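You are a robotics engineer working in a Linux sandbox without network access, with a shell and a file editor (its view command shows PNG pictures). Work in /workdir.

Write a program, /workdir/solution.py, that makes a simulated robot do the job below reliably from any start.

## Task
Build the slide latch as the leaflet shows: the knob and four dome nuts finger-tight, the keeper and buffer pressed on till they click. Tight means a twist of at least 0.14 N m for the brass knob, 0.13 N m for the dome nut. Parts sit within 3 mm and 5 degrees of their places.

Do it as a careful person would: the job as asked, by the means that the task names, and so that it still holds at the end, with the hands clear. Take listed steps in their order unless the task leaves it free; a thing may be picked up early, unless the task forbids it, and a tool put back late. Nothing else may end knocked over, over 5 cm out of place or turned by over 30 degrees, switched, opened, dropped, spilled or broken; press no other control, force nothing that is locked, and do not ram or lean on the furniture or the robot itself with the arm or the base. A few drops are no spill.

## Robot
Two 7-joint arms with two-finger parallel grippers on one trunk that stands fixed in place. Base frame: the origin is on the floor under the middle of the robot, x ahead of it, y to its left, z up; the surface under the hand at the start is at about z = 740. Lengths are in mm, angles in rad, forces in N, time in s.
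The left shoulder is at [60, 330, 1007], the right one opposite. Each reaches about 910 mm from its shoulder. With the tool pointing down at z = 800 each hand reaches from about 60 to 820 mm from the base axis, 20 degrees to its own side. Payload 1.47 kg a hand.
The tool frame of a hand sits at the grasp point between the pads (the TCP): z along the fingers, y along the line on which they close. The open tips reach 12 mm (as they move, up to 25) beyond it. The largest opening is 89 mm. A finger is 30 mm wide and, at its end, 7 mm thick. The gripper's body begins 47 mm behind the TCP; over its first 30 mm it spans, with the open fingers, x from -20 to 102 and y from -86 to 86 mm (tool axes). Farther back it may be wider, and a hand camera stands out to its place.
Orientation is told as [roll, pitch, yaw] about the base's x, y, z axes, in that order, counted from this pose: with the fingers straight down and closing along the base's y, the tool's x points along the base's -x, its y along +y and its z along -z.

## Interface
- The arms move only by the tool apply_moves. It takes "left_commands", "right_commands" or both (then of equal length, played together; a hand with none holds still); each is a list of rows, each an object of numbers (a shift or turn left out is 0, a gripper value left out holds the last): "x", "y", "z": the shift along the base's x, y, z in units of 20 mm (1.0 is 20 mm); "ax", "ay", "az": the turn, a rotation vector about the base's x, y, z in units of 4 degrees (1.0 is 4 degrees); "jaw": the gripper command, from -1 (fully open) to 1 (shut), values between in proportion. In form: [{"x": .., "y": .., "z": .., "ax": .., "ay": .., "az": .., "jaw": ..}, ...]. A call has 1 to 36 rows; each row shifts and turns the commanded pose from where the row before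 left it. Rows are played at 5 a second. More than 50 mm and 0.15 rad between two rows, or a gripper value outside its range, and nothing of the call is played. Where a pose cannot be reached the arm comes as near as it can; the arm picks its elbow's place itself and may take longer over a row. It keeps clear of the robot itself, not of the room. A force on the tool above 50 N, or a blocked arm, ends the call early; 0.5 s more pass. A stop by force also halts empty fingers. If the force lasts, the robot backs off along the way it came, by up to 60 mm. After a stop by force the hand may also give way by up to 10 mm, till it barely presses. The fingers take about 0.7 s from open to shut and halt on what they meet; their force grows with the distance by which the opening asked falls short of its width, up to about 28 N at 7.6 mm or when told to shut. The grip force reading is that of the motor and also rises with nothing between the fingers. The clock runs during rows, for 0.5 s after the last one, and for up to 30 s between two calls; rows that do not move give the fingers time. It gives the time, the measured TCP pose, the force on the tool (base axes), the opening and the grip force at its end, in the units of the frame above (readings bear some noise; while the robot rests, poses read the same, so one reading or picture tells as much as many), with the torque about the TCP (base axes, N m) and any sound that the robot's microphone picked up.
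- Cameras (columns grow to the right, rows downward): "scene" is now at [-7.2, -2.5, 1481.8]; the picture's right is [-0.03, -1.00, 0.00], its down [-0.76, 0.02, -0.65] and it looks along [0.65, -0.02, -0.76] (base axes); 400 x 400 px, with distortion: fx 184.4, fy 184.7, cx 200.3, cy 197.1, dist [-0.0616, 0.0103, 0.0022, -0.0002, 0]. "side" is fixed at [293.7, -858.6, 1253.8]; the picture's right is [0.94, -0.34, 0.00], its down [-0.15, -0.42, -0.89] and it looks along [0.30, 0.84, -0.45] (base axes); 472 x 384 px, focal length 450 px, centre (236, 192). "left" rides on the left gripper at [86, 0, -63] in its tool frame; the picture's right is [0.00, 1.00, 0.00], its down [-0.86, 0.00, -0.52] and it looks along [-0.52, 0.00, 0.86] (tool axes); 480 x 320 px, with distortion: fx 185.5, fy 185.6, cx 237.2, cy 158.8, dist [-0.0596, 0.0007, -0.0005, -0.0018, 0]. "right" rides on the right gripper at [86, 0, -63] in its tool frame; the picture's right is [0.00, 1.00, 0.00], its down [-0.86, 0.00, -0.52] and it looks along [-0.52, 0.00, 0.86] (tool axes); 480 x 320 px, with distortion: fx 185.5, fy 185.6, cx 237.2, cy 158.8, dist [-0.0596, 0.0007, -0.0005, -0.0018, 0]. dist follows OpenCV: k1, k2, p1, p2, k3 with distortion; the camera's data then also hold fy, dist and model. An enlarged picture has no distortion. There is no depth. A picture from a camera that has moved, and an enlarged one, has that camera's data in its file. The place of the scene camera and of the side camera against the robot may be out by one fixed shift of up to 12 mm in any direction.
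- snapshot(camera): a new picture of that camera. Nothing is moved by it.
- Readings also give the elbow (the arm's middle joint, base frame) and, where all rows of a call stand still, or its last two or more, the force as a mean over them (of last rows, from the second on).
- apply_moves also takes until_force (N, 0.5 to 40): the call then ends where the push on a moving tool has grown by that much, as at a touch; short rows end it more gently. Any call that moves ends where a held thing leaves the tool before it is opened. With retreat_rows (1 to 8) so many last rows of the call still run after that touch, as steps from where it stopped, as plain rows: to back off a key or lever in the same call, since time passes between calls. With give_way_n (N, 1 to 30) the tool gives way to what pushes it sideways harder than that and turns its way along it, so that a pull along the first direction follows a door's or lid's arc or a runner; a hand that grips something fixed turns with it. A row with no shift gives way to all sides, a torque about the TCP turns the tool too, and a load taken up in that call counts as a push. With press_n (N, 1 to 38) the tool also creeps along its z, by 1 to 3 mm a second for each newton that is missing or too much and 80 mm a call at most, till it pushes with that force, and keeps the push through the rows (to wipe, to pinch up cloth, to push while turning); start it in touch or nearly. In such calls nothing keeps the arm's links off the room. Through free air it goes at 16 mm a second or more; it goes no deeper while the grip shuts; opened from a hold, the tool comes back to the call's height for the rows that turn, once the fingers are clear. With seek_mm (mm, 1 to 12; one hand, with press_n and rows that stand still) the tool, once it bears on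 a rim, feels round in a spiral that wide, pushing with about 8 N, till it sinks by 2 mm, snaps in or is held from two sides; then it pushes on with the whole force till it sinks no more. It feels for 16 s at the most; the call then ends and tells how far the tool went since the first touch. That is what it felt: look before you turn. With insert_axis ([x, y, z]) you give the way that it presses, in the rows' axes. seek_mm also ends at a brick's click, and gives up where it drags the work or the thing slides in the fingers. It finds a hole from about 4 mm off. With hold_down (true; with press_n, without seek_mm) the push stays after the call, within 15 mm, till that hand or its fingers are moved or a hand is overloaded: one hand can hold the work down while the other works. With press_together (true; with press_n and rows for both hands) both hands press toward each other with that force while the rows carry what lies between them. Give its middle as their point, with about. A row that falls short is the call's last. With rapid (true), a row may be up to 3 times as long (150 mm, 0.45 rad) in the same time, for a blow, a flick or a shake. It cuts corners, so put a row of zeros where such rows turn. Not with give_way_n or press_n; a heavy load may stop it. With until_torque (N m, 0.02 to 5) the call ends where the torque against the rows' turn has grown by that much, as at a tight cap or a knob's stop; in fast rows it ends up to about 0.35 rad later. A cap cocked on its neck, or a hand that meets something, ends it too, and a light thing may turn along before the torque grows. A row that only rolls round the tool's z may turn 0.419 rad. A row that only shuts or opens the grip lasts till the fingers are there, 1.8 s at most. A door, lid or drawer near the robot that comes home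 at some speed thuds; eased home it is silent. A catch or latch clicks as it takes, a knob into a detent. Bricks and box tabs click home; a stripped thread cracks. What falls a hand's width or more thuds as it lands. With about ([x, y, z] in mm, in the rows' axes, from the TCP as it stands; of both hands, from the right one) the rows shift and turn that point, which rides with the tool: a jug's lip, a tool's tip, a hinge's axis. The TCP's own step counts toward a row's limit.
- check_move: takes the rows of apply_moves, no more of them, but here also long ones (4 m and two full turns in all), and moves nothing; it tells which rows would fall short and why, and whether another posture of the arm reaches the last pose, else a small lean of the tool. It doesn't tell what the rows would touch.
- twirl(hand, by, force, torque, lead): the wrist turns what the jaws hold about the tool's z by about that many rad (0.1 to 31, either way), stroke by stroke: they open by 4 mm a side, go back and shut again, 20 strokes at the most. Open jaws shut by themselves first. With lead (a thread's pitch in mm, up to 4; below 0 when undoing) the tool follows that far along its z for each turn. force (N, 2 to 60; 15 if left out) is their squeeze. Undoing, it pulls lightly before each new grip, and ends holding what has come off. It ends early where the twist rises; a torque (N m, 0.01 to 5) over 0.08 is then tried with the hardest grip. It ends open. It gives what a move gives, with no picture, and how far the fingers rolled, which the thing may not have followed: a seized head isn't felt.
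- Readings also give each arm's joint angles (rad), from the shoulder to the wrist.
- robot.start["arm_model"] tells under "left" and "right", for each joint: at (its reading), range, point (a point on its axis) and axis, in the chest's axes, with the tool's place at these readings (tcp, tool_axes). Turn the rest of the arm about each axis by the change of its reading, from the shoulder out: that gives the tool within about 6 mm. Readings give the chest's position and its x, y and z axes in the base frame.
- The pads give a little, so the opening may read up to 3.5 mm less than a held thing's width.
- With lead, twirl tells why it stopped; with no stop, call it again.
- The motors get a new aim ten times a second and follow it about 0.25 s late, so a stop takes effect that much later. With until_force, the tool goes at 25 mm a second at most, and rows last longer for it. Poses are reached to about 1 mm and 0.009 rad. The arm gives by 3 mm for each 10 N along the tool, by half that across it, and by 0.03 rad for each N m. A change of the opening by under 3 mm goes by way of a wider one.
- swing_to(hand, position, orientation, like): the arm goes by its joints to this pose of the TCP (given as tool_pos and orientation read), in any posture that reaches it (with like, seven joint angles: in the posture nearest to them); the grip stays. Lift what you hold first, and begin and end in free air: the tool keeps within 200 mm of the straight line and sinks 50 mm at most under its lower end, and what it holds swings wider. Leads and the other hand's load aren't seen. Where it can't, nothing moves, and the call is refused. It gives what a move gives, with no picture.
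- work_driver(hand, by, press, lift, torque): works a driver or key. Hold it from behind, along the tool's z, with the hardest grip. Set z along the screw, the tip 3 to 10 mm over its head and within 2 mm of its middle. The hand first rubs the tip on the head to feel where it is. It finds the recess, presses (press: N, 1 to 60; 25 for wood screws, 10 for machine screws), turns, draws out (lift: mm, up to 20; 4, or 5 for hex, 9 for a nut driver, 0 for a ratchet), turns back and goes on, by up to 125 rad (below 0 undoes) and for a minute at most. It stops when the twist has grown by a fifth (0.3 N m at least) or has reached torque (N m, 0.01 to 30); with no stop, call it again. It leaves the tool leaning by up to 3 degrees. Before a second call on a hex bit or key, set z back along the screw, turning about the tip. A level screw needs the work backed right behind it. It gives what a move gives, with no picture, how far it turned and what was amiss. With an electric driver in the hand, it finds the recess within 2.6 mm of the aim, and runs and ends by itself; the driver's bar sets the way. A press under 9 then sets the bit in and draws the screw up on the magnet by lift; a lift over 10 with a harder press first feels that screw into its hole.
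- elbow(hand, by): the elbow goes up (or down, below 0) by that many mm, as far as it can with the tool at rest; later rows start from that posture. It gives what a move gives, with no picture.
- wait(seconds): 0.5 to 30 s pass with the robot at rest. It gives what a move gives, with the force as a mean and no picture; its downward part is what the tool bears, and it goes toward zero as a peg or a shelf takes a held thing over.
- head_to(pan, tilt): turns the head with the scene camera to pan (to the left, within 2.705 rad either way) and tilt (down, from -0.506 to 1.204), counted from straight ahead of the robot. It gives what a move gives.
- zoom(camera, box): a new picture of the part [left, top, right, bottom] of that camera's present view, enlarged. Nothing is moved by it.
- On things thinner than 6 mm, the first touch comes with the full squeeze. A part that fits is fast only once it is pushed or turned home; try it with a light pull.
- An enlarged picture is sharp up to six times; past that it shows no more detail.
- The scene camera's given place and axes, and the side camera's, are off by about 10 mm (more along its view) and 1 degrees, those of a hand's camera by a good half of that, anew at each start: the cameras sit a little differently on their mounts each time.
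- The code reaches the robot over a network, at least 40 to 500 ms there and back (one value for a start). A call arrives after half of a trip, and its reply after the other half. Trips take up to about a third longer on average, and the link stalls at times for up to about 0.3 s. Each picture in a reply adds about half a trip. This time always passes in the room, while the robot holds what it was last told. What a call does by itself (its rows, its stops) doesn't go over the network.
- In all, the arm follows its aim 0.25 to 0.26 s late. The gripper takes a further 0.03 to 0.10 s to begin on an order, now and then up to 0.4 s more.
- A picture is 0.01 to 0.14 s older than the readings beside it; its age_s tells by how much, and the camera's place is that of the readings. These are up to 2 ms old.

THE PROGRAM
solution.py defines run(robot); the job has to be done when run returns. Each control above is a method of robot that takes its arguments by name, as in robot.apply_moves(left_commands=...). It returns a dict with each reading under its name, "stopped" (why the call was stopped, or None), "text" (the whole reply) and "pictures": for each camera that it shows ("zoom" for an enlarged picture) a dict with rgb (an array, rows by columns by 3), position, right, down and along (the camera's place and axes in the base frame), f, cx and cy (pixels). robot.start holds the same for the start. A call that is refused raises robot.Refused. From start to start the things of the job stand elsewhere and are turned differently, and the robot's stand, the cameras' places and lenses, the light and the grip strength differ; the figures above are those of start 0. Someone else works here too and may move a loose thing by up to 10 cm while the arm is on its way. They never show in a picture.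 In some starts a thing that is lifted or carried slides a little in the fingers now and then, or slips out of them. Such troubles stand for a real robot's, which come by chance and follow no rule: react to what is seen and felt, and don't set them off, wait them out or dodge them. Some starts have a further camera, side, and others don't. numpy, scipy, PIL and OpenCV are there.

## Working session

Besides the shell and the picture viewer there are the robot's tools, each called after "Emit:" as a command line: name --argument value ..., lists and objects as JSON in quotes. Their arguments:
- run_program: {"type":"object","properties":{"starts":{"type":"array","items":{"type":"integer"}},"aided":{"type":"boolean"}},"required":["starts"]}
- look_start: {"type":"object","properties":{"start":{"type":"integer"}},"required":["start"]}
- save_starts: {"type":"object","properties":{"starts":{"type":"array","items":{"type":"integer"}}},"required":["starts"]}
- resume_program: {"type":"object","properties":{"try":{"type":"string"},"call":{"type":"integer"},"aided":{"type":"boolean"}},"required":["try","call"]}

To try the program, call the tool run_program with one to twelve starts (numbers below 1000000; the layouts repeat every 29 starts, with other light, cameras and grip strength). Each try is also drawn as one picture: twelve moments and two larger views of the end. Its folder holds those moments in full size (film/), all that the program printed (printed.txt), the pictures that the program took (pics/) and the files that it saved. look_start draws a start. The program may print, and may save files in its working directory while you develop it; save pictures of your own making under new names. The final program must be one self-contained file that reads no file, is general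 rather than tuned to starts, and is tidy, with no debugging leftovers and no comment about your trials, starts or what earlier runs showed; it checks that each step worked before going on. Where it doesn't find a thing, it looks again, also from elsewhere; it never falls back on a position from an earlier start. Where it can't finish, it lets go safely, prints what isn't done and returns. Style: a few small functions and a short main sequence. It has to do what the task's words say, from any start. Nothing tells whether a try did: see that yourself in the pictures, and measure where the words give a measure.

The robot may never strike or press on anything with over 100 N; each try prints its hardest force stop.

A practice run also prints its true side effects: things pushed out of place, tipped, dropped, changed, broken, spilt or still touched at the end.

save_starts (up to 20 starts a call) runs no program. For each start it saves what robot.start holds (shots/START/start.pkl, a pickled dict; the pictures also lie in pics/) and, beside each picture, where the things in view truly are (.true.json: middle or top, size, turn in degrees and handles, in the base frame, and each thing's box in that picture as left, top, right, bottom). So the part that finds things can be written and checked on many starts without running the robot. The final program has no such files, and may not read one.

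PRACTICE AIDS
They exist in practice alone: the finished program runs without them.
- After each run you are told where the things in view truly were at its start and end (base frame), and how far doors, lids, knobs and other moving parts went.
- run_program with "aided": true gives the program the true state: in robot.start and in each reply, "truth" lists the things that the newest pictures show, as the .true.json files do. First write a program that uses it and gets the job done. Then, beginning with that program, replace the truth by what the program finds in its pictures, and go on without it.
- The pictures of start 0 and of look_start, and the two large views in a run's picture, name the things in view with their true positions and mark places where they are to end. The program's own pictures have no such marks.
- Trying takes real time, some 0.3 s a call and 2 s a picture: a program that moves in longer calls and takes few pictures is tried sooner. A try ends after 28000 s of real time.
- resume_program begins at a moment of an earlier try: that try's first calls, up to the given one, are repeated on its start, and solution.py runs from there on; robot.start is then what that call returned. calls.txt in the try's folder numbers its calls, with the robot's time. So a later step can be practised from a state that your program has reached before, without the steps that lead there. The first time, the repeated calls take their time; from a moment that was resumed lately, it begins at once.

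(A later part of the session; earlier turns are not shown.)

```bash
cd /workdir; cat dev/src/6_bench.py dev/src/7_plan.py
```

```text
# ---------------------------------------------------------------- what lies on the table

class Sight:
    """A view redrawn on the map and sorted into bare table and all else."""

    def __init__(self, view):
        self.view = view
        self.top, shown = view.from_above()
        log = np.log(np.maximum(self.top.rgb, 0) + 10)
        light, green, warm = log.mean(2), log @ np.float32([-0.5, 1, -0.5]), log @ np.float32([0.5, 0, -0.5])
        plain = shown & (np.abs(warm) < 0.25) & (light > 4)
        if plain.sum() < 500:
            raise Trouble("no table in view")
        plain &= green >= np.percentile(green[plain], 60)
        light, green, warm = (tone - np.median(tone[plain]) for tone in (light, green, warm))
        edgy = morph(np.hypot(cv2.Sobel(light, -1, 1, 0), cv2.Sobel(light, -1, 0, 1)) > 0.45, cv2.MORPH_CLOSE, 5)
        odd = (np.hypot(green, warm / 1.5) > 0.052) | (light < -0.7) | (light > 0.45) | edgy
        shown = morph(shown, cv2.MORPH_ERODE, 7)
        odd = morph(morph(odd & shown, cv2.MORPH_CLOSE, 3), cv2.MORPH_OPEN, 5)
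        table = np.zeros(MAP_SIZE, np.uint8)
        paint(table, np.argwhere(morph(shown & ~odd, cv2.MORPH_OPEN, 13) | plain & ~shown)[:, ::-1], 1)
        self.frame = shown & table.any(0)
        self.beyond = ~np.maximum.accumulate(shown)
        self.pale = self.frame & odd & (light > -0.25)
        self.shown = shown & morph(table, cv2.MORPH_ERODE, 5)
        self.odd = self.shown & odd
        red, brass = (warm > 0.2) & (green < -0.25), (warm > 0.13) & (green > -0.1)
        self.colours = {"red": red, "brass": brass, "dark": (light < -0.25) & ~red & ~brass, "grey": ~red & ~brass}

    def outline(self, part):
        return grown(self.top.covered(part.solids), 1)

    def overlap(self, part):
        """How well the part's outline and colour agree with what is not bare table."""
        outline = self.outline(part)
        seen = outline & self.shown
        whole = seen.sum() > 0.6 * outline.sum() and self.view.inside(self.view.pixels(part.surroundings(6))).all()
        if not whole or self.colours[part.kind.colour][seen].mean() < 0.3:
            return 0.0
        return (seen & self.odd).sum() / (seen | self.odd & grown(outline, 8)).sum()

    def recognise(self, blob):
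        """The part that explains the blob best, if any does."""
        best, found = 0.58, None
        for kind, radius in product(KINDS, (1, 0.25 * np.sqrt(blob.sum()) + 8)):
            guesses = self.guesses(kind, blob)
            if guesses:
                part = Part(kind, search(kind.shape, [self.view], guesses, radius)[1])
                share = locate(part, self.view, radius / 10)
                score = self.overlap(part) * (0.6 + 0.4 * share)
                if score > best:
                    best, found = score, part
        return found

    def guesses(self, kind, blob):
        """Poses in which an upright part of this kind might make up the blob."""
        middle, sides, angle = cv2.minAreaRect(cv2.findNonZero(np.uint8(blob)))
        if not 0.7 < max(sides) / kind.size < 2.2 + 15 / kind.size or self.colours[kind.colour][blob].mean() < 0.2:
            return []
        if kind.size > 60:
            yaws = -np.radians(angle + 90 * (sides[1] > sides[0])) + np.arange(-7, 8) * 2.2 / kind.size
        else:
            yaws = np.arange(0, kind.period + 0.01, 0.13)
        x, y, _ = self.top.ground(np.array(middle), TABLE_Z + kind.bounds[:, 2].mean())
        return [frame(x, y, TABLE_Z, yaw) for yaw in yaws]

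    def parts(self):
        """Finds the parts, and strikes them from what is unexplained."""
        found, waiting = [], blobs(self.odd)
        while waiting:
            blob = waiting.pop()
            part = self.recognise(blob)
            if part:
                found.append(part)
                self.odd &= ~grown(self.outline(part), 3)
                waiting += blobs(blob & morph(self.odd, cv2.MORPH_OPEN, 9))
        return found


def blobs(mask, least=130, most=9000):
    count, labels, stats, _ = cv2.connectedComponentsWithStats(np.uint8(mask))
    return [labels == label for label in range(1, count) if least < stats[label, cv2.CC_STAT_AREA] < most]


def locate(part, view, doubt=3.0):
    """Fits the pose of a part that lies on something level to the view; gives the share of its edges found."""
    start = part.pose

    def placed(x, _):
        return turned(shifted(start, (x[0], x[1], 0)), start[:3, 3] + (x[0], x[1], 0), (0, 0, x[2]))

    x, share = fit(part.kind.shape, [view], placed, (doubt, doubt, 0.05), (2, 1.5, 1, 1, 0.7, 0.5, 0.5))
    part.pose = placed(x, view)
    return share


def spot(part, view, radius=10):
    """Finds the part anew within the radius of where it was; gives the share of its edges found."""
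    turns = min(0.13, 2 / part.kind.size) * np.arange(-4, 5) if part.kind.period or not part.upright else [0]
    guesses = [turned(part.pose, part.middle, (0, 0, turn)) for turn in turns]
    options = [Part(part.kind, search(part.kind.shape, [view], guesses, within)[1]) for within in (1, 4, radius)]
    shares = [locate(option, view) for option in options]
    part.pose = options[np.argmax(shares)].pose
    return max(shares)


def changes(before, after, solids):
    """The places on these solids where two views from one place differ, the largest first."""
    corners = box((500, 700), (-100, 100), (PLATE_Z,))
    warp = cv2.getPerspectiveTransform(*(view.pixels(corners).astype(np.float32) for view in (before, after)))
    old = cv2.warpPerspective(before.rgb, warp, after.size, borderMode=cv2.BORDER_REPLICATE)
    region = after.covered(solids)
    old = old * np.median((after.rgb[region] + 1) / (old[region] + 1), 0).astype(np.float32)
    old, new = np.log(np.maximum(old, 0) + 20), np.log(np.maximum(after.rgb, 0) + 20)
    gap = np.maximum(new - cv2.dilate(old, disc(3)), cv2.erode(old, disc(3)) - new).max(2)
    found = blobs(morph(morph(gap > 0.15, cv2.MORPH_CLOSE, 7), cv2.MORPH_OPEN, 5), 120, np.inf)
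    found = sorted((blob for blob in found if (blob & region).sum() > 80), key=np.sum, reverse=True)
    return [after.ground(np.array(ndimage.center_of_mass(blob)[::-1]), PLATE_Z + 12) for blob in found]


def rough_poses(part, views, heights):
    """Where a part might lie near its place: the best match for each way of lying and each quarter turn."""
    kind, (x, y, _) = part.kind, part.middle
    floors = map_values(heights, part.middle + lattice(box(*[(-kind.size / 2, kind.size / 2)] * 2, (0,)), 4))
    rises = np.arange(0, floors.min() - floors.max() - 1, -2)
    leans = np.array((0, 0.35, 0.7) if np.ptp(floors) else (0,)) * min(1, 80 / kind.size)
    for rest, lean, quarter in product((frame(), *kind.rests), leans, range(4)):
        yaws = quarter * PI / 2 + np.arange(0, PI / 2, min(0.2, 5 / kind.size))
        guesses = [kind.lying(frame(yaw=yaw, roll=lean) @ rest, x, y, floors.max()) for yaw in yaws]
        yield search(kind.shape, views, guesses, 11 + kind.size / 5, rises)[1]


def climb(kind, views, pose):
    """Tips and turns a pose by ever smaller steps while it matches the views better."""
    for step in (0.3, 0.3, 0.15, 0.15, 0.07):
        middle = Part(kind, pose).middle
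        turns = box(*[(0, -step, step)] * 3) * min(1, 40 / kind.size)
        _, pose = search(kind.shape, views, [turned(pose, middle, turn) for turn in turns], 3, np.arange(-4.5, 5, 1.5))
    return pose


def identify(part, views, heights):
    """Finds how a part lies near its place on this map of heights; gives the share of its edges found."""
    shape, floor = part.kind.shape, cv2.erode(heights, disc(7))

    def judged(pose):
        pose, share = refine(shape, views, pose, (2, 2, 2, 0.1, 0.1, 0.1), (2, 2, 1.5, 1.5, 1, 1, 0.7, 0.5, 0.5))
        count = sum(len(view.contour(shape, pose)[0]) for view in views)
        sunk = np.clip(-clearance(floor, pose, shape.points) - 1.5, 0, 5)
        return share * count / (count + 30) + 0.05 * (tilt_of(pose) < 0.3) - 0.05 * sunk, share - 0.1 * sunk, pose

    options = sorted(map(judged, rough_poses(part, views, heights)), key=lambda option: option[0])
    options += [judged(climb(part.kind, views, pose)) for _, _, pose in options[-3:]]
    for score, share, pose in sorted(options, key=lambda option: -option[0])[:12]: debug("    ? rest", round(score, 2), round(share, 2), Part(part.kind, pose).middle, round(np.degrees(tilt_of(pose))))
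    _, share, part.pose = max(options, key=lambda option: option[0])
    return share


class Bench:
    """What is known of the table: the base, the parts built in, the loose ones and all else that stands there."""

    def __init__(self, base):
        self.base = base
        self.built = {}  # by step
        self.loose = []
        self.unsure = set()  # the kinds of which a part may no longer stand upright
        self.picture = None  # of the base, before the present step
        self.table, self.clutter, self.card, self.bare = np.zeros((4,) + MAP_SIZE, bool)

    @property
    def todo(self):
        return [step for step in range(len(STEPS)) if step not in self.built]

    @property
    def wanted(self):
        return STEPS[self.todo[0]][0]

    def next_step(self, kind):
        return next(step for step in self.todo if STEPS[step][0] is kind)

    def seat(self, kind):
        """The next free seat for a part of this kind. The knob's goes along with the bar."""
        seat = self.base @ STEPS[self.next_step(kind)][1]
        return seat @ frame(self.built[BAR_STEP].offset(seat)[0]) if kind is KNOB else seat

    def within(self, point):
        """Whether a point is clear of the other job's things, which stand further left."""
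        return point[1] < self.base[1, 3] + 470

    def forget(self, part):
        self.loose = [other for other in self.loose if other is not part]

    def add(self, part):
        """Notes a loose part, in place of whatever was thought to lie there."""
        footprint = np.zeros(MAP_SIZE, np.uint8)
        paint(footprint, on_map(np.vstack(part.solids)), 1)
        self.clutter &= ~grown(footprint, 15)
        self.card &= ~grown(footprint, 6)
        self.loose = [other for other in self.loose if other is not part and not part.covers(other.middle, 4)] + [part]

    def build_in(self, part):
        self.forget(part)
        self.built[self.next_step(part.kind)] = part
        self.picture = None

    def fixed(self, without=None):
        """The solids of the base and of what is built on it."""
        built = (part.solids for part in self.built.values() if part is not without)
        return sum(built, [carry(self.base, solid) for solid in BASE.solids])

    def solids(self, without=None):
        return sum((part.solids for part in self.loose if part is not without), self.fixed(without))

    def scan(self, view):
        """Takes in all that the view shows."""
        sight = Sight(view)
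        found = [part for part in sight.parts() if self.within(part.middle)]
        kept = [part for part in self.loose
                if part.aloft or (sight.odd | ~sight.shown)[sight.outline(part)].mean() > 0.6]
        self.loose = found + kept
        rest = ~grown(sight.top.covered(sum((part.solids for part in self.loose), [])), 4)
        card = morph(morph(sight.pale & rest, cv2.MORPH_CLOSE, 3), cv2.MORPH_OPEN, 9)
        card[int(on_map(self.base[:3, 3])[1]) - 60:] = False
        self.card[sight.frame] = False
        for blob in blobs(card, 2000, np.inf):
            self.card |= blob & (grown(blob, 3) & sight.beyond).any()
        self.clutter[sight.shown] = morph(sight.odd & rest, cv2.MORPH_OPEN, 7)[sight.shown]
        self.bare |= sight.shown & ~self.table & rest & ~self.clutter
        self.table |= sight.shown

    def strays(self, kind):
        """Places where a lost part of this kind may lie: first where the table was once bare, then any small thing."""
        places = [part.middle[:2] for part in self.loose if map_values(self.bare, [part.middle]).all()]
        for mask in morph(self.clutter & self.bare, cv2.MORPH_OPEN, 7), self.clutter:
            found = sorted(blobs(mask, kind.size ** 2 / 25 + 60, 6000), key=np.sum, reverse=True)
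            for place in ((1050, 700) - np.array(ndimage.center_of_mass(blob)) for blob in found):
                if self.within(place) and all(norm(place - other) > 8 for other in places):
                    places.append(place)
        return places

    def heights(self, without=None):
        """The map of how high things stand. The leaflets lean back from their feet."""
        behind = np.cumsum(np.maximum.accumulate(self.card[::-1]), 0)[::-1]
        others = np.maximum(25 * self.clutter, (behind > 0) * np.minimum(20 + 2.9 * behind, 275))
        return np.maximum(np.float32(TABLE_Z + others), relief(self.solids(without)))


def relief(solids):
    """The map of how high these solids stand."""
    heights = np.full(MAP_SIZE, TABLE_Z, np.float32)
    for corners in sorted(solids, key=lambda corners: corners[:, 2].max()):
        paint(heights, on_map(corners), corners[:, 2].max())
    return heights


def map_values(picture, points):
    columns, rows = np.clip(np.round(on_map(points)), 0, np.subtract(MAP_SIZE[::-1], 1)).astype(int).T
    return picture[rows, columns]


def clearance(heights, pose, points):
    """How far the points, carried by the pose, stay above all that stands on the table."""
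    points = carry(pose, points)
    return (points[:, 2] - map_values(heights, points)).min()
# ---------------------------------------------------------------- planning

TILTS = 0, 0.06, 0.12, -0.12, 0.18, 0.24, -0.24, 0.3, 0.36, -0.36, 0.48, 0.6
FIRST_TURN = PI / 6  # by which a thread is started
DETOUR = 3.5  # the cost of setting a part down and taking it up again


@dataclass
class Grip:
    """A hand at a handle, turned about the part's axis and tilted about the line on which the fingers close."""
    arm: Arm
    handle: Handle
    turn: float
    tilt: float
    aside: float = 0  # how far it is shifted along the pads
    play: float = 10  # by how much the open jaws are wider than the handle

    @property
    def opening(self):
        return min(self.handle.width + self.play, FULL_OPENING)

    @cached_property
    def pose(self):
        """The tool's pose in the frame of the part."""
        height = self.handle.tips + 15 * abs(np.sin(self.tilt))
        aside = np.clip(np.clip(30 * self.tilt, -11, 11) + self.aside, -self.handle.slack, self.handle.slack)
        return (frame(0, 0, height, self.turn + self.handle.yaw + PI / 2)
                @ frame(-aside, self.handle.offset, pitch=self.tilt) @ DOWN @ frame(z=-tip_depth(self.handle.width)))

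    @property
    def hold(self):
        return inv(self.pose)

    def fits(self, opening):
        return abs(opening - self.handle.width) < 2.5


@dataclass
class WaistGrip(Grip):
    """A grip on a fallen part, tilted about its waist."""
    waist: float = 0
    depth: float = 0  # how far the tips reach beyond the waist
    askew: float = 0  # by how much the pads will turn the part as it is lifted

    @cached_property
    def pose(self):
        return (frame(0, 0, self.waist, self.turn, (self.handle in EDGES) * PI / 2 + self.askew)
                @ frame(yaw=self.handle.yaw + PI / 2, pitch=self.tilt) @ DOWN
                @ frame(self.aside, 0, self.depth - tip_depth(self.handle.width)))

    @property
    def hold(self):
        return inv(replace(self, askew=0).pose)

    def fits(self, opening):
        return -2.5 < opening - self.handle.width < 2.5 + 18 * abs(self.askew)


class Room:
    """The room that the things on the table leave for a hand."""

    def __init__(self, bench, without=None):
        heights = bench.heights(without)
        self.tight, self.ample, self.wide = (cv2.dilate(heights, disc(size)) for size in (3, 9, 25))

    def cost(self, arm, pose, opening):
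        """How awkward a pose of the tool is; infinite if it is out of reach or the hand would touch something."""
        points = hand_points(round(opening))
        if not (arm.reaches(pose) and arm.reaches(raised(pose, 25))) or clearance(self.tight, pose, points) < 0:
            return np.inf
        cramped = clearance(self.ample, pose, points) < 0
        across = min(0, arm.sign * pose[1, 3]) / 200
        outward, sideways, _ = carry(frame(yaw=-arm.heading(pose[:3, 3])), pose[:3, 2])
        bent = 3 * (min(outward, 0) ** 2 + sideways ** 2) ** 2
        return (0.6 * cramped + 0.3 * across ** 2 + bent + 0.1 * arm.spin(pose) ** 2
                + 0.4 * (arm.stretch(pose) / REACH) ** 12)

    def grip_cost(self, grip, pose):
        return self.cost(grip.arm, pose @ grip.pose, grip.opening)

    def best_turn(self, arm, kind, hold, width, pose):
        """Of all poses of a held part that serve as well as this one, the easiest to bring it to: (cost, pose)."""
        threaded = kind.joint == "thread"
        poses = [pose @ frame(yaw=turn) for turn in (np.arange(12) * FIRST_TURN if threaded else kind.turns)]
        costs = np.array([self.cost(arm, pose @ inv(hold), width + 10) for pose in poses])
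        costs = np.maximum(costs, np.roll(costs, threaded))
        return costs.min(), poses[costs.argmin()]


@dataclass
class Plan:
    cost: float
    grip: Grip
    detours: int  # how often the part must be set down on the way to its seat


def plan_pick(arms, room, part, seat):
    """The best way to take a loose part."""
    if not part.upright:
        return plan_rescue(arms, room, part)
    kind, best = part.kind, Plan(np.inf, None, 9)
    for aside, tilt, arm, handle in product((0, 7, -7, 15, -15, 22, -22), TILTS, arms, kind.handles):
        cost = (3 if tilt > 0 else -5) * tilt + 0.12 * abs(aside)
        onward, suits = DETOUR, handle is kind.handles[0] and abs(tilt) < 0.4
        if cost + 0.3 + DETOUR * (not suits) > best.cost:
            continue
        if suits:
            hold = Grip(arm, handle, 0, tilt, aside).hold
            onward = min(onward, room.best_turn(arm, kind, hold, handle.width, seat)[0])
        for turn, play in product(kind.turns, (18, 10, 6)):
            grip = Grip(arm, handle, turn, tilt, aside, play)
            total = cost + room.grip_cost(grip, part.pose) + 5 / (grip.opening - handle.width) + onward
            if total < best.cost:
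                best = Plan(total, grip, int(onward >= DETOUR))
    return best


def ways_down(kind, handle, hold):
    """The ways to leave a held part on the table, the best first: (cost, detours left, its pose, the tool's pose).

    Where the hand would touch the table, the part is let go a little above it, or leaning so that it falls back.
    """
    square, ways = frame(yaw=-np.arctan2(hold[1, 1], hold[1, 0])), []
    turns = [(abs(quarter), lean, frame(roll=quarter * PI / 2) @ square, frame(roll=lean))
             for quarter, lean in product((0, 1, -1, 2), (0, 0.25, -0.25))]
    if handle in EDGES:
        turns = [(0, 0, frame(), frame(pitch=0.95 * np.sign(hold[2, 0])))]
    for left, lean, turn, more in turns:
        rest, tool = kind.lying(turn, 0, 0, TABLE_Z), kind.lying(more @ turn, 0, 0, TABLE_Z) @ inv(hold)
        drop = max(-4, TABLE_Z + 1.2 - carry(tool, hand_points(round(handle.width + handle.play)))[:, 2].min())
        if drop < 14 and np.ptp(carry(rest, kind.bounds)[:, 2]) < 45:
            ways.append((2 * DETOUR * left + 0.15 * max(drop, 0) + 3 * abs(lean), left, rest, raised(tool, drop)))
    return sorted(ways, key=lambda way: way[0])


def rescue_grips(part):
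    """The grips from above that suit the way in which a fallen part lies, each with its cost and as yet no arm."""
    kind = part.kind
    handles = [(handle, 0) for handle in kind.handles if handle.width > 10]
    handles += product(EDGES, (0, 0.3, -0.3, 0.6, -0.6)) if kind is BAR else []
    for (handle, askew), turn, tilt in product(handles, kind.turns, np.arange(-31, 32) / 10):
        grip = WaistGrip(None, handle, turn, tilt, waist=kind.waist, askew=askew)
        _, roll, down, _ = (part.pose @ grip.pose)[2]
        if abs(roll) < 0.45 and down < -0.4 and not (handle in EDGES and abs(tilt) > 0.15):
            span = np.ptp(carry(frame(yaw=-handle.yaw), kind.bounds)[:, 1])
            for aside, depth in product(np.arange(-3, 4) * max(4, span / 7), (2, 3.5, 5, 8, 12)):
                cost = 1.5 * (1 + down) + 2 * abs(roll) + abs(askew) + 2 * (aside / min(span / 2 + 8, 45)) ** 2
                if abs(aside) < 50 and (aside or handle not in EDGES):
                    yield cost + 4 / depth, replace(grip, aside=aside, depth=depth)


def plan_rescue(arms, room, part):
    """The best way to take a part that lies on its side, upside down or aslant."""
    best = Plan(np.inf, None, 9)
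    for cost, grip in sorted(rescue_grips(part), key=lambda option: option[0]):
        if cost + DETOUR < best.cost and carry(grip.hold, part.kind.bounds)[:, 2].min() > -42:
            for onward, left, _, _ in ways_down(part.kind, grip.handle, grip.hold)[:1]:
                for arm, play in product(arms, (23,) if grip.askew else (16, 9)):
                    option = replace(grip, arm=arm, play=play)
                    total = cost + DETOUR + onward + 5 / (option.opening - grip.handle.width)
                    total += room.grip_cost(option, part.pose) if total < best.cost else 0
                    if total < best.cost:
                        best = Plan(total, option, left + 1)
    return best


def free_places(bench, room, part):
    """Turns and shifts that bring a part from the origin to a bare place of the table, the handiest first."""
    ideal = min(bench.base[0, 3] - 130, 520), bench.base[1, 3] / 2, 0
    table, footprint = morph(bench.table, cv2.MORPH_ERODE, 41), lattice(np.vstack(part.solids), 6)
    for shift in sorted(box(np.arange(-200, 101, 20), np.arange(-300, 301, 20), (0,)), key=norm):
        for yaw in np.arange(8) * PI / 4:
            place = frame(*ideal + shift, yaw)
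            if map_values(table, carry(place, footprint)).all() and clearance(room.wide, place, footprint) > -0.1:
                yield place


def plan_spot(arms, bench, load):
    """A free place on the table for the held part, from which it can be taken on: (its pose, the tool's pose)."""
    room, kind, options = Room(bench), load.part.kind, []
    for _, left, rest, tool in ways_down(kind, load.handle, load.hold):
        for place in free_places(bench, room, Part(kind, rest)):
            cost = room.cost(load.arm, place @ tool, load.width + load.handle.play)
            if cost < min([option[0] for option in options], default=np.inf) - 0.1:
                further = plan_pick(arms, room, Part(kind, place @ rest), bench.seat(kind)).detours - left
                options.append((cost + DETOUR * max(further, 0), place @ rest, place @ tool))
                if options[-1][0] < 0.9 or len(options) > 30:
                    break
        if options:
            return min(options, key=lambda option: option[0])[1:]
    raise Trouble(f"there is no room to set the {kind.name} down")


def plan_strokes(arms, room, part):
    """The grip at which strokes round a threaded part begin, and the angle of each stroke."""
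    options = []
    for arm, tilt in product(arms, (0, 0.06, 0.12, 0.18, 0.24, 0.3, 0.36)):
        grips = [Grip(arm, part.kind.handles[0], turn, tilt) for turn in np.arange(12) * PI / 6]
        costs = [room.grip_cost(grip, part.pose) for grip in grips]
        for first, count in product(range(0, 12, 2 if part.kind.period else 1), (2, 4, 6, 8)):
            swept = [(first - step) % 12 for step in range(count + 1)]
            spins = [arm.spin(part.pose @ grips[index].pose) for index in swept]
            if (np.diff(spins) < 0).all():
                cost = max(costs[index] for index in swept) + 8 * tilt + 6 / count
                options.append((cost, grips[first], count * PI / 6))
    cost, grip, angle = min(options, key=lambda option: option[0])
    if cost == np.inf:
        raise Trouble(f"no hand can turn the {part.kind.name}")
    return grip, angle
```

```bash
cd /workdir; cat dev/src/8_handling.py
```

```text
# ---------------------------------------------------------------- moving and looking about

def travel(arm, bench, target, opening=None):
    """Takes the hand and its load to the target, above all that stands in the way."""
    for other in arm.link.arms:
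        if other is not arm:
            park(other, bench)
    points, gap, step = hand_points(round(opening or arm.opening)), 35, 35
    if arm.load:
        points, gap, step = np.vstack([points, carry(arm.load.hold, lattice(arm.load.part.kind.bounds, 6))]), 18, 20
    heights = Room(bench).wide
    poses = [arm.pose] + arm.path(target, step)
    needs = np.array([pose[2, 3] + max(0, gap - clearance(heights, pose, points)) for pose in poses])
    apart = np.abs(np.arange(len(poses)) - np.arange(len(poses))[:, None])
    levels = (needs - 0.8 * step * np.maximum(apart - 1, 0)).max(1)
    way = [raised(pose, level - pose[2, 3]) for pose, level in zip(poses, levels)]
    down = [raised(target, height) for height in np.arange(0, levels[-1] - target[2, 3], 0.8 * step)[::-1]]
    arm.follow([arm.drawn_in(pose) for pose in arm.path(way[0], step) + way[1:] + down], opening)


def park(arm, bench):
    if not arm.parked:
        travel(arm, bench, arm.rest)
    if arm.tangled:
        arm.untangle()


def nearest(arms, y):
    return min(arms, key=lambda arm: abs(y - arm.shoulder[1]))


def hover(arms, bench, x, y, z):
    """Brings a hand's camera to this place, looking down; gives the arm and the pose meant for it."""
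    arm, pose = nearest(arms, y), frame(yaw=PI, pitch=0.35) @ DOWN
    pose[:3, 3] = (max(x, 350), y, z) - (pose @ arm.mount)[:3, 3]
    if arm.tangled:
        park(arm, bench)
    travel(arm, bench, pose, 60)
    return arm, pose


def look_down(arms, bench, x, y, height=340):
    """Scans the table around a place from above."""
    arm, _ = hover(arms, bench, x, y, TABLE_Z + height)
    bench.scan(arm.look(carry(arm.pose @ arm.mount, box((-70, 70), (-80, 20), (100,))), bench.fixed()))


def survey(arms, bench, columns, rows, height):
    for index, column in enumerate(columns):
        for row in rows[::(-1) ** index]:
            look_down(arms, bench, bench.base[0, 3] + row, bench.base[1, 3] + column, height)
    debug("survey", [(part.kind.name, *part.pose[:2, 3].round().astype(int).tolist()) for part in bench.loose])


def overview(arms, bench):
    """A picture of the whole base, always from the same place."""
    arm, pose = hover(arms, bench, *raised(bench.base, 240)[:3, 3])
    arm.settle(pose, 1)
    return arm.look(carry(bench.base, box((-160, 160), (-70, 70), (0,))))


def look_around(arms, bench, part):
    """Close views of a part's place from three sides."""
    point, size = part.middle, part.kind.size
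    arm, heights = nearest(arms, point[1]), Room(bench).wide
    around = point + box(*[(-0.5 * size - 18, 0.5 * size + 18)] * 2, (0,))
    others = [other for other in bench.loose if other is not part and norm(other.middle - point) > 15]
    views = []
    for spin in (-1.7, 0, 1.7):
        poses = (arm.viewpoint(point, distance + size / 3, spin, -0.1) for distance in (150, 190, 240, 300))
        pose = next((pose for pose in poses if clearance(heights, pose, hand_points(FULL_OPENING)) > 20), None)
        if pose is not None:
            travel(arm, bench, pose, FULL_OPENING)
            views.append(arm.look(around, sum((other.solids for other in others), bench.fixed())))
    return views


def examine(arms, bench, part):
    """Looks closely how a part lies near its place, and notes that; tells whether it is there."""
    views = look_around(arms, bench, part)
    bench.forget(part)
    share = identify(part, views, relief(bench.fixed())) if views else 0
    debug("  examined", part.kind.name, round(share, 2), part.middle, "tilt", round(np.degrees(tilt_of(part.pose))))
    if share < 0.62:
        return False
    if tilt_of(part.pose) < 0.1 and part.pose[2, 3] < TABLE_Z + 2:
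        part.pose = frame(*part.pose[:2, 3], TABLE_Z, yaw_of(part.pose))
    bench.add(part)
    return True


def find(arms, bench, kind):
    """The loose part of this kind to take next. If none is known, it looks at what else lies about, then all over."""
    def cost(part):
        return plan_pick(arms, Room(bench, part), part, bench.seat(kind)).cost

    for wide in (False, True):
        if wide:
            survey(arms, bench, (-260, -100, 60, 220, 380), (110, -50, -210), 290)
        for part in sorted((part for part in bench.loose if part.kind is kind), key=cost):
            if kind not in bench.unsure or examine(arms, bench, part):
                return part
        for x, y in bench.strays(kind):
            part = Part(kind, kind.lying(frame(), x, y, TABLE_Z))
            if examine(arms, bench, part):
                return part
    raise Trouble(f"no {kind.name} is to be seen")


# ---------------------------------------------------------------- taking and leaving parts

HOVER = 40


@dataclass
class Load:
    """A part in a hand, and its pose in the tool frame."""
    arm: Arm
    part: Part
    handle: Handle
    hold: np.ndarray
    share: float = 0  # how much of its edges showed when it was taken

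    @property
    def width(self):
        return self.handle.width

    @property
    def pose(self):
        return self.arm.pose @ self.hold

    @property
    def held(self):
        return abs(self.arm.opening - self.width) < 3

    def tool_for(self, pose):
        return pose @ inv(self.hold)

    def check(self):
        if not self.held:
            raise Trouble(f"the {self.part.kind.name} has left the fingers")

    def look(self, bench):
        """Looks whether the part has slid between the pads."""
        kind = self.part.kind
        view = self.arm.look(Part(kind, self.pose).surroundings(10), bench.solids())
        self.check()
        tool, pivot = self.arm.pose, frame(z=tip_depth(self.width) - 4)

        def slid(x):
            return pivot @ nudge(x) @ inv(pivot) @ self.hold

        options = []
        for drop in (0, 2.5, 5):
            start = np.array([0, 0, drop, 0, 0, 0])
            x, share = fit(kind.shape, [view], lambda x, _: tool @ slid(start + x), (0.2, 0.2, 1, 0.003, 0.03, 0.003),
                           (1.5, 1, 1, 0.7, 0.5, 0.5))
            options.append((share - 0.06 * (drop > 0) - 0.01 * drop, slid(start + x)))
        share, hold = max(options, key=lambda option: option[0])
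        debug("  in hand", round(share, 2), round(self.share, 2), (hold - self.hold)[:3, 3], 1000 * turn_between(self.hold, hold))
        if share < min(0.5, 0.7 * self.share):
            raise Trouble(f"the {kind.name} sits askew in the fingers")
        self.hold = hold

    def bring(self, bench, pose, height):
        """Carries the part to this height over the pose, or one that looks the same; gives that pose."""
        room = Room(bench)
        for _ in range(3):
            cost, pose = room.best_turn(self.arm, self.part.kind, self.hold, self.width, pose)
            if cost == np.inf:
                break
            hold = self.hold
            travel(self.arm, bench, self.tool_for(raised(pose, height)))
            self.look(bench)
            if norm(shift_between(hold, self.hold)) < 1.5 and norm(turn_between(hold, self.hold)) < 0.04:
                return pose
        raise Trouble(f"the {self.part.kind.name} cannot be put down as it is held")

    def comes_free(self):
        """Lifts the part gently off whatever it lies on; tells whether it came."""
        return not holds(self.arm, 9) and not self.arm.feel(raised(self.arm.pose, 28), 9, 3)

    def release(self, bench, pose=None):
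        """Lets go, and notes that the part now lies at this pose, or else where it was held."""
        self.arm.relax()
        self.part.pose = self.pose if pose is None else pose
        bench.add(self.part)
        self.arm.set_jaws(self.width + self.handle.play)
        self.arm.load = None
        self.arm.move(raised(self.arm.pose, HOVER), 15)


def holds(arm, force=5):
    """Tries a light pull."""
    arm.relax(1.5)
    start = arm.pose
    stopped = arm.feel(raised(start, 8), force, 0.6)
    debug("  pull", stopped, shift_between(start, arm.pose), arm.read("contact_force"), arm.link.sounds[-2:])
    return stopped or shift_between(start, arm.pose)[2] < 3.5


def approach(arms, bench, part):
    """Brings a hand over the part and looks till the part is seen twice in one place; gives the plan."""
    kind, room = part.kind, Room(bench, part)
    plan = plan_pick(arms, room, part, bench.seat(kind))
    for looks in range(5):
        if plan.cost == np.inf:
            raise Trouble(f"no hand can get at the {kind.name}")
        arm, before = plan.grip.arm, part.pose
        if arm.tangled and not looks:
            park(arm, bench)
        travel(arm, bench, raised(part.pose @ plan.grip.pose, HOVER), plan.grip.opening)
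        if not part.upright:
            return plan
        share = spot(part, arm.look(part.surroundings(14), bench.solids(part)))
        debug("  spot", kind.name, arm.side, part.pose[:2, 3], round(share, 2), (part.pose - before)[:2, 3], round(yaw_of(inv(before) @ part.pose), 2), 'tilt', plan.grip.tilt, 'cost', round(plan.cost, 1))
        if share < 0.5:
            bench.forget(part)
            raise Trouble(f"the {kind.name} is not where it was")
        if room.grip_cost(plan.grip, part.pose) > room.grip_cost(plan.grip, before) + 0.5:
            plan = plan_pick(arms, room, part, bench.seat(kind))
        elif looks and norm(shift_between(before, part.pose)) < 1.5:
            return plan
    raise Trouble(f"the {kind.name} does not lie still")


def close_on(arm, target):
    """Lowers the open hand from just above the target, and shuts it there."""
    arm.settle(raised(target, min(HOVER, arm.pose[2, 3] - target[2, 3])), 1.2)
    if arm.feel(raised(target, 2), 5, 3):
        raise Trouble("something is in the fingers' way")
    arm.settle(target, 0.8)
    arm.set_jaws(0)


def take(bench, part, grip):
    """Takes the part, from just above it."""
    arm, load = grip.arm, Load(grip.arm, part, grip.handle, grip.hold)
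    close_on(arm, part.pose @ grip.pose)
    debug("  closed", arm.opening, grip.handle.width, round(grip.tilt, 2), round(tilt_of(arm.pose @ DOWN), 2))
    if not grip.fits(arm.opening):
        raise Trouble(f"the fingers missed the {part.kind.name}")
    if part.upright:
        load.share = spot(part, arm.look(part.surroundings(10), bench.solids(part)), 8)
        debug("  taken", arm.opening, arm.read("finger_force"), round(load.share, 2), (inv(arm.pose) @ part.pose - inv(grip.pose))[:3, 3])
        load.hold = inv(arm.pose) @ part.pose
        if load.share < 0.5:
            raise Trouble(f"the {part.kind.name} is not between the pads as it should be")
    bench.forget(part)
    arm.load = load
    return load


def set_aside(arms, bench, load):
    """Sets the part down on a free place of the table, as near to upright as its grip allows."""
    place, tool = plan_spot(arms, bench, load)
    debug("  aside", place[:2, 3], "drop", round(Part(load.part.kind, tool @ load.hold).middle[2] - Part(load.part.kind, place).middle[2], 1), "tilt", round(np.degrees(tilt_of(place))), round(np.degrees(tilt_of(tool @ load.hold))), "hand", round(tilt_of(tool @ DOWN), 2))
    travel(load.arm, bench, raised(tool, 16))
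    load.check()
    load.arm.feel(tool, 4)
    load.release(bench, place)


# ---------------------------------------------------------------- joining

def lower(load, seat, force=5):
    """Lowers the part till it meets something; gives its height over the seat."""
    load.arm.feel(raised(load.arm.pose, seat[2, 3] - load.pose[2, 3] - 2 - force / 3), force, 1)
    load.check()
    debug("  lower", force, (load.pose - seat)[:3, 3], load.arm.read("contact_force"), load.arm.link.sounds[-1:])
    return load.pose[2, 3] - seat[2, 3]


def seek(load):
    """Feels round for the hole, with the part bearing on its rim."""
    reply = load.arm.play([load.arm.pose], press_n=9, seek_mm=3, insert_axis=PLUMB)
    debug("  seek", reply)
    load.arm.relax()


def drop_in(load, seat):
    if lower(load, seat) < 1.3:
        return True
    seek(load)
    return lower(load, seat) < 1.6


def start_thread(load, seat):
    lower(load, seat, 4)
    turns = [turned(load.arm.pose, load.pose[:3, 3], (0, 0, -turn)) for turn in np.linspace(0, FIRST_TURN, 6)]
    load.arm.play(turns, press_n=4, insert_axis=PLUMB)
    debug("  turned", (load.pose - seat)[:3, 3], load.arm.read("contact_force"))
    return holds(load.arm)


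def click_in(load, seat):
    sounds = load.arm.link.sounds
    for force in (5, 9, 12, 15):
        if "snap" not in sounds[-1:] and lower(load, seat, force) > 3 and force == 12:
            seek(load)
    return holds(load.arm) and "snap" in sounds[-1:]


JOINTS = {"loose": drop_in, "thread": start_thread, "snap": click_in}


def join(bench, load):
    """Puts the part on its seat and lets go."""
    kind, arm = load.part.kind, load.arm
    arm.link.sounds.clear()
    for _ in range(3):
        seat = load.bring(bench, bench.seat(kind), kind.entry + 8)
        arm.move(load.tool_for(raised(seat, kind.entry)), 5)
        arm.settle(load.tool_for(raised(seat, kind.entry)), 0.6)
        if JOINTS[kind.joint](load, seat):
            load.release(bench, frame(*seat[:3, 3], yaw_of(load.pose)))
            return
        arm.move(raised(arm.pose, kind.entry + 8), 5)
    raise Trouble(f"the {kind.name} does not go onto its seat")


# ---------------------------------------------------------------- screwing

TIGHT = 0.19


class Stroke:
    """A hand's way round the axis of a threaded part."""

    def __init__(self, grip, part, angle):
        self.grip, self.arm, self.angle = grip, grip.arm, angle
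        self.axis, self.start = part.pose[:3, 3], part.pose @ grip.pose

    @property
    def done(self):
        return wrap(yaw_of(self.start @ DOWN) - yaw_of(self.arm.pose @ DOWN) - self.angle / 2) + self.angle / 2

    def arc(self, end, step):
        turns = np.linspace(self.done, end, int(abs(end - self.done) / step) + 2)[1:]
        return [turned(self.start, self.axis, (0, 0, -turn)) for turn in turns]

    def twist(self):
        """The torque in N m with which the hand tightens the part."""
        lever = (self.arm.pose[:3, 3] - self.axis) / 1000
        return (self.arm.read("ft_torque") + np.cross(lever, self.arm.read("contact_force")))[2]

    def regrip(self):
        self.arm.play(self.arc(0, 0.35) + [self.start] * 2 + [0], rapid=True)

    def turn(self):
        """Turns the part to the end of the stroke, or till it is tight, and lets go; tells whether it is tight."""
        for _ in range(4):
            way = self.arc(self.angle, 0.3)
            if not self.arm.play(way + way[-1:] * 2 + [self.grip.opening], until_torque=0.15, rapid=True):
                return False
            tight = self.creep()
            if tight or self.done > self.angle - 0.05:
                break
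        self.arm.set_jaws(self.grip.opening)
        return tight

    def creep(self):
        """Turns on bit by bit while the twist grows; tells whether it has got up to TIGHT."""
        twists = []
        while self.done < self.angle + 0.5 and len(twists) < 16 and (len(twists) < 5 or np.mean(twists[-3:]) > 0.04):
            self.arm.play(self.arc(self.done + 0.045, 1))
            twists.append(self.twist())
            if len(twists) > 2 and np.mean(twists[-3:]) > TIGHT:
                debug("  creep", round(self.done, 2), np.array(twists), self.arm.opening)
                return True
        debug("  creep in vain", round(self.done, 2), np.array(twists), self.arm.opening)
        return False


def tighten(arms, bench, part):
    """Runs a started nut or knob down its thread, stroke by stroke, till it is tight."""
    grip, angle = plan_strokes(arms, Room(bench, part), part)
    arm, stroke = grip.arm, Stroke(grip, part, angle)
    debug("  strokes", arm.side, grip.tilt, round(np.degrees(angle)))
    travel(arm, bench, raised(stroke.start, HOVER), grip.opening)
    close_on(arm, stroke.start)
    for count in range(int(7 * 2 * PI / angle)):
        if abs(arm.opening - grip.handle.width) > 3.2:
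            raise Trouble(f"the fingers missed the {part.kind.name}")
        debug("    stroke", count, arm.opening, arm.read("contact_force"), (arm.pose - stroke.start)[:3, 3])
        tight = stroke.turn()
        part.pose = frame(*stroke.axis, yaw_of(arm.pose @ inv(grip.pose)))
        if tight:
            debug("  tight after", round((count * angle + stroke.done) / 2 / PI, 2), "turns")
            arm.move(raised(arm.pose, HOVER), 15)
            return
        stroke.regrip()
    raise Trouble(f"the {part.kind.name} does not come tight")
```

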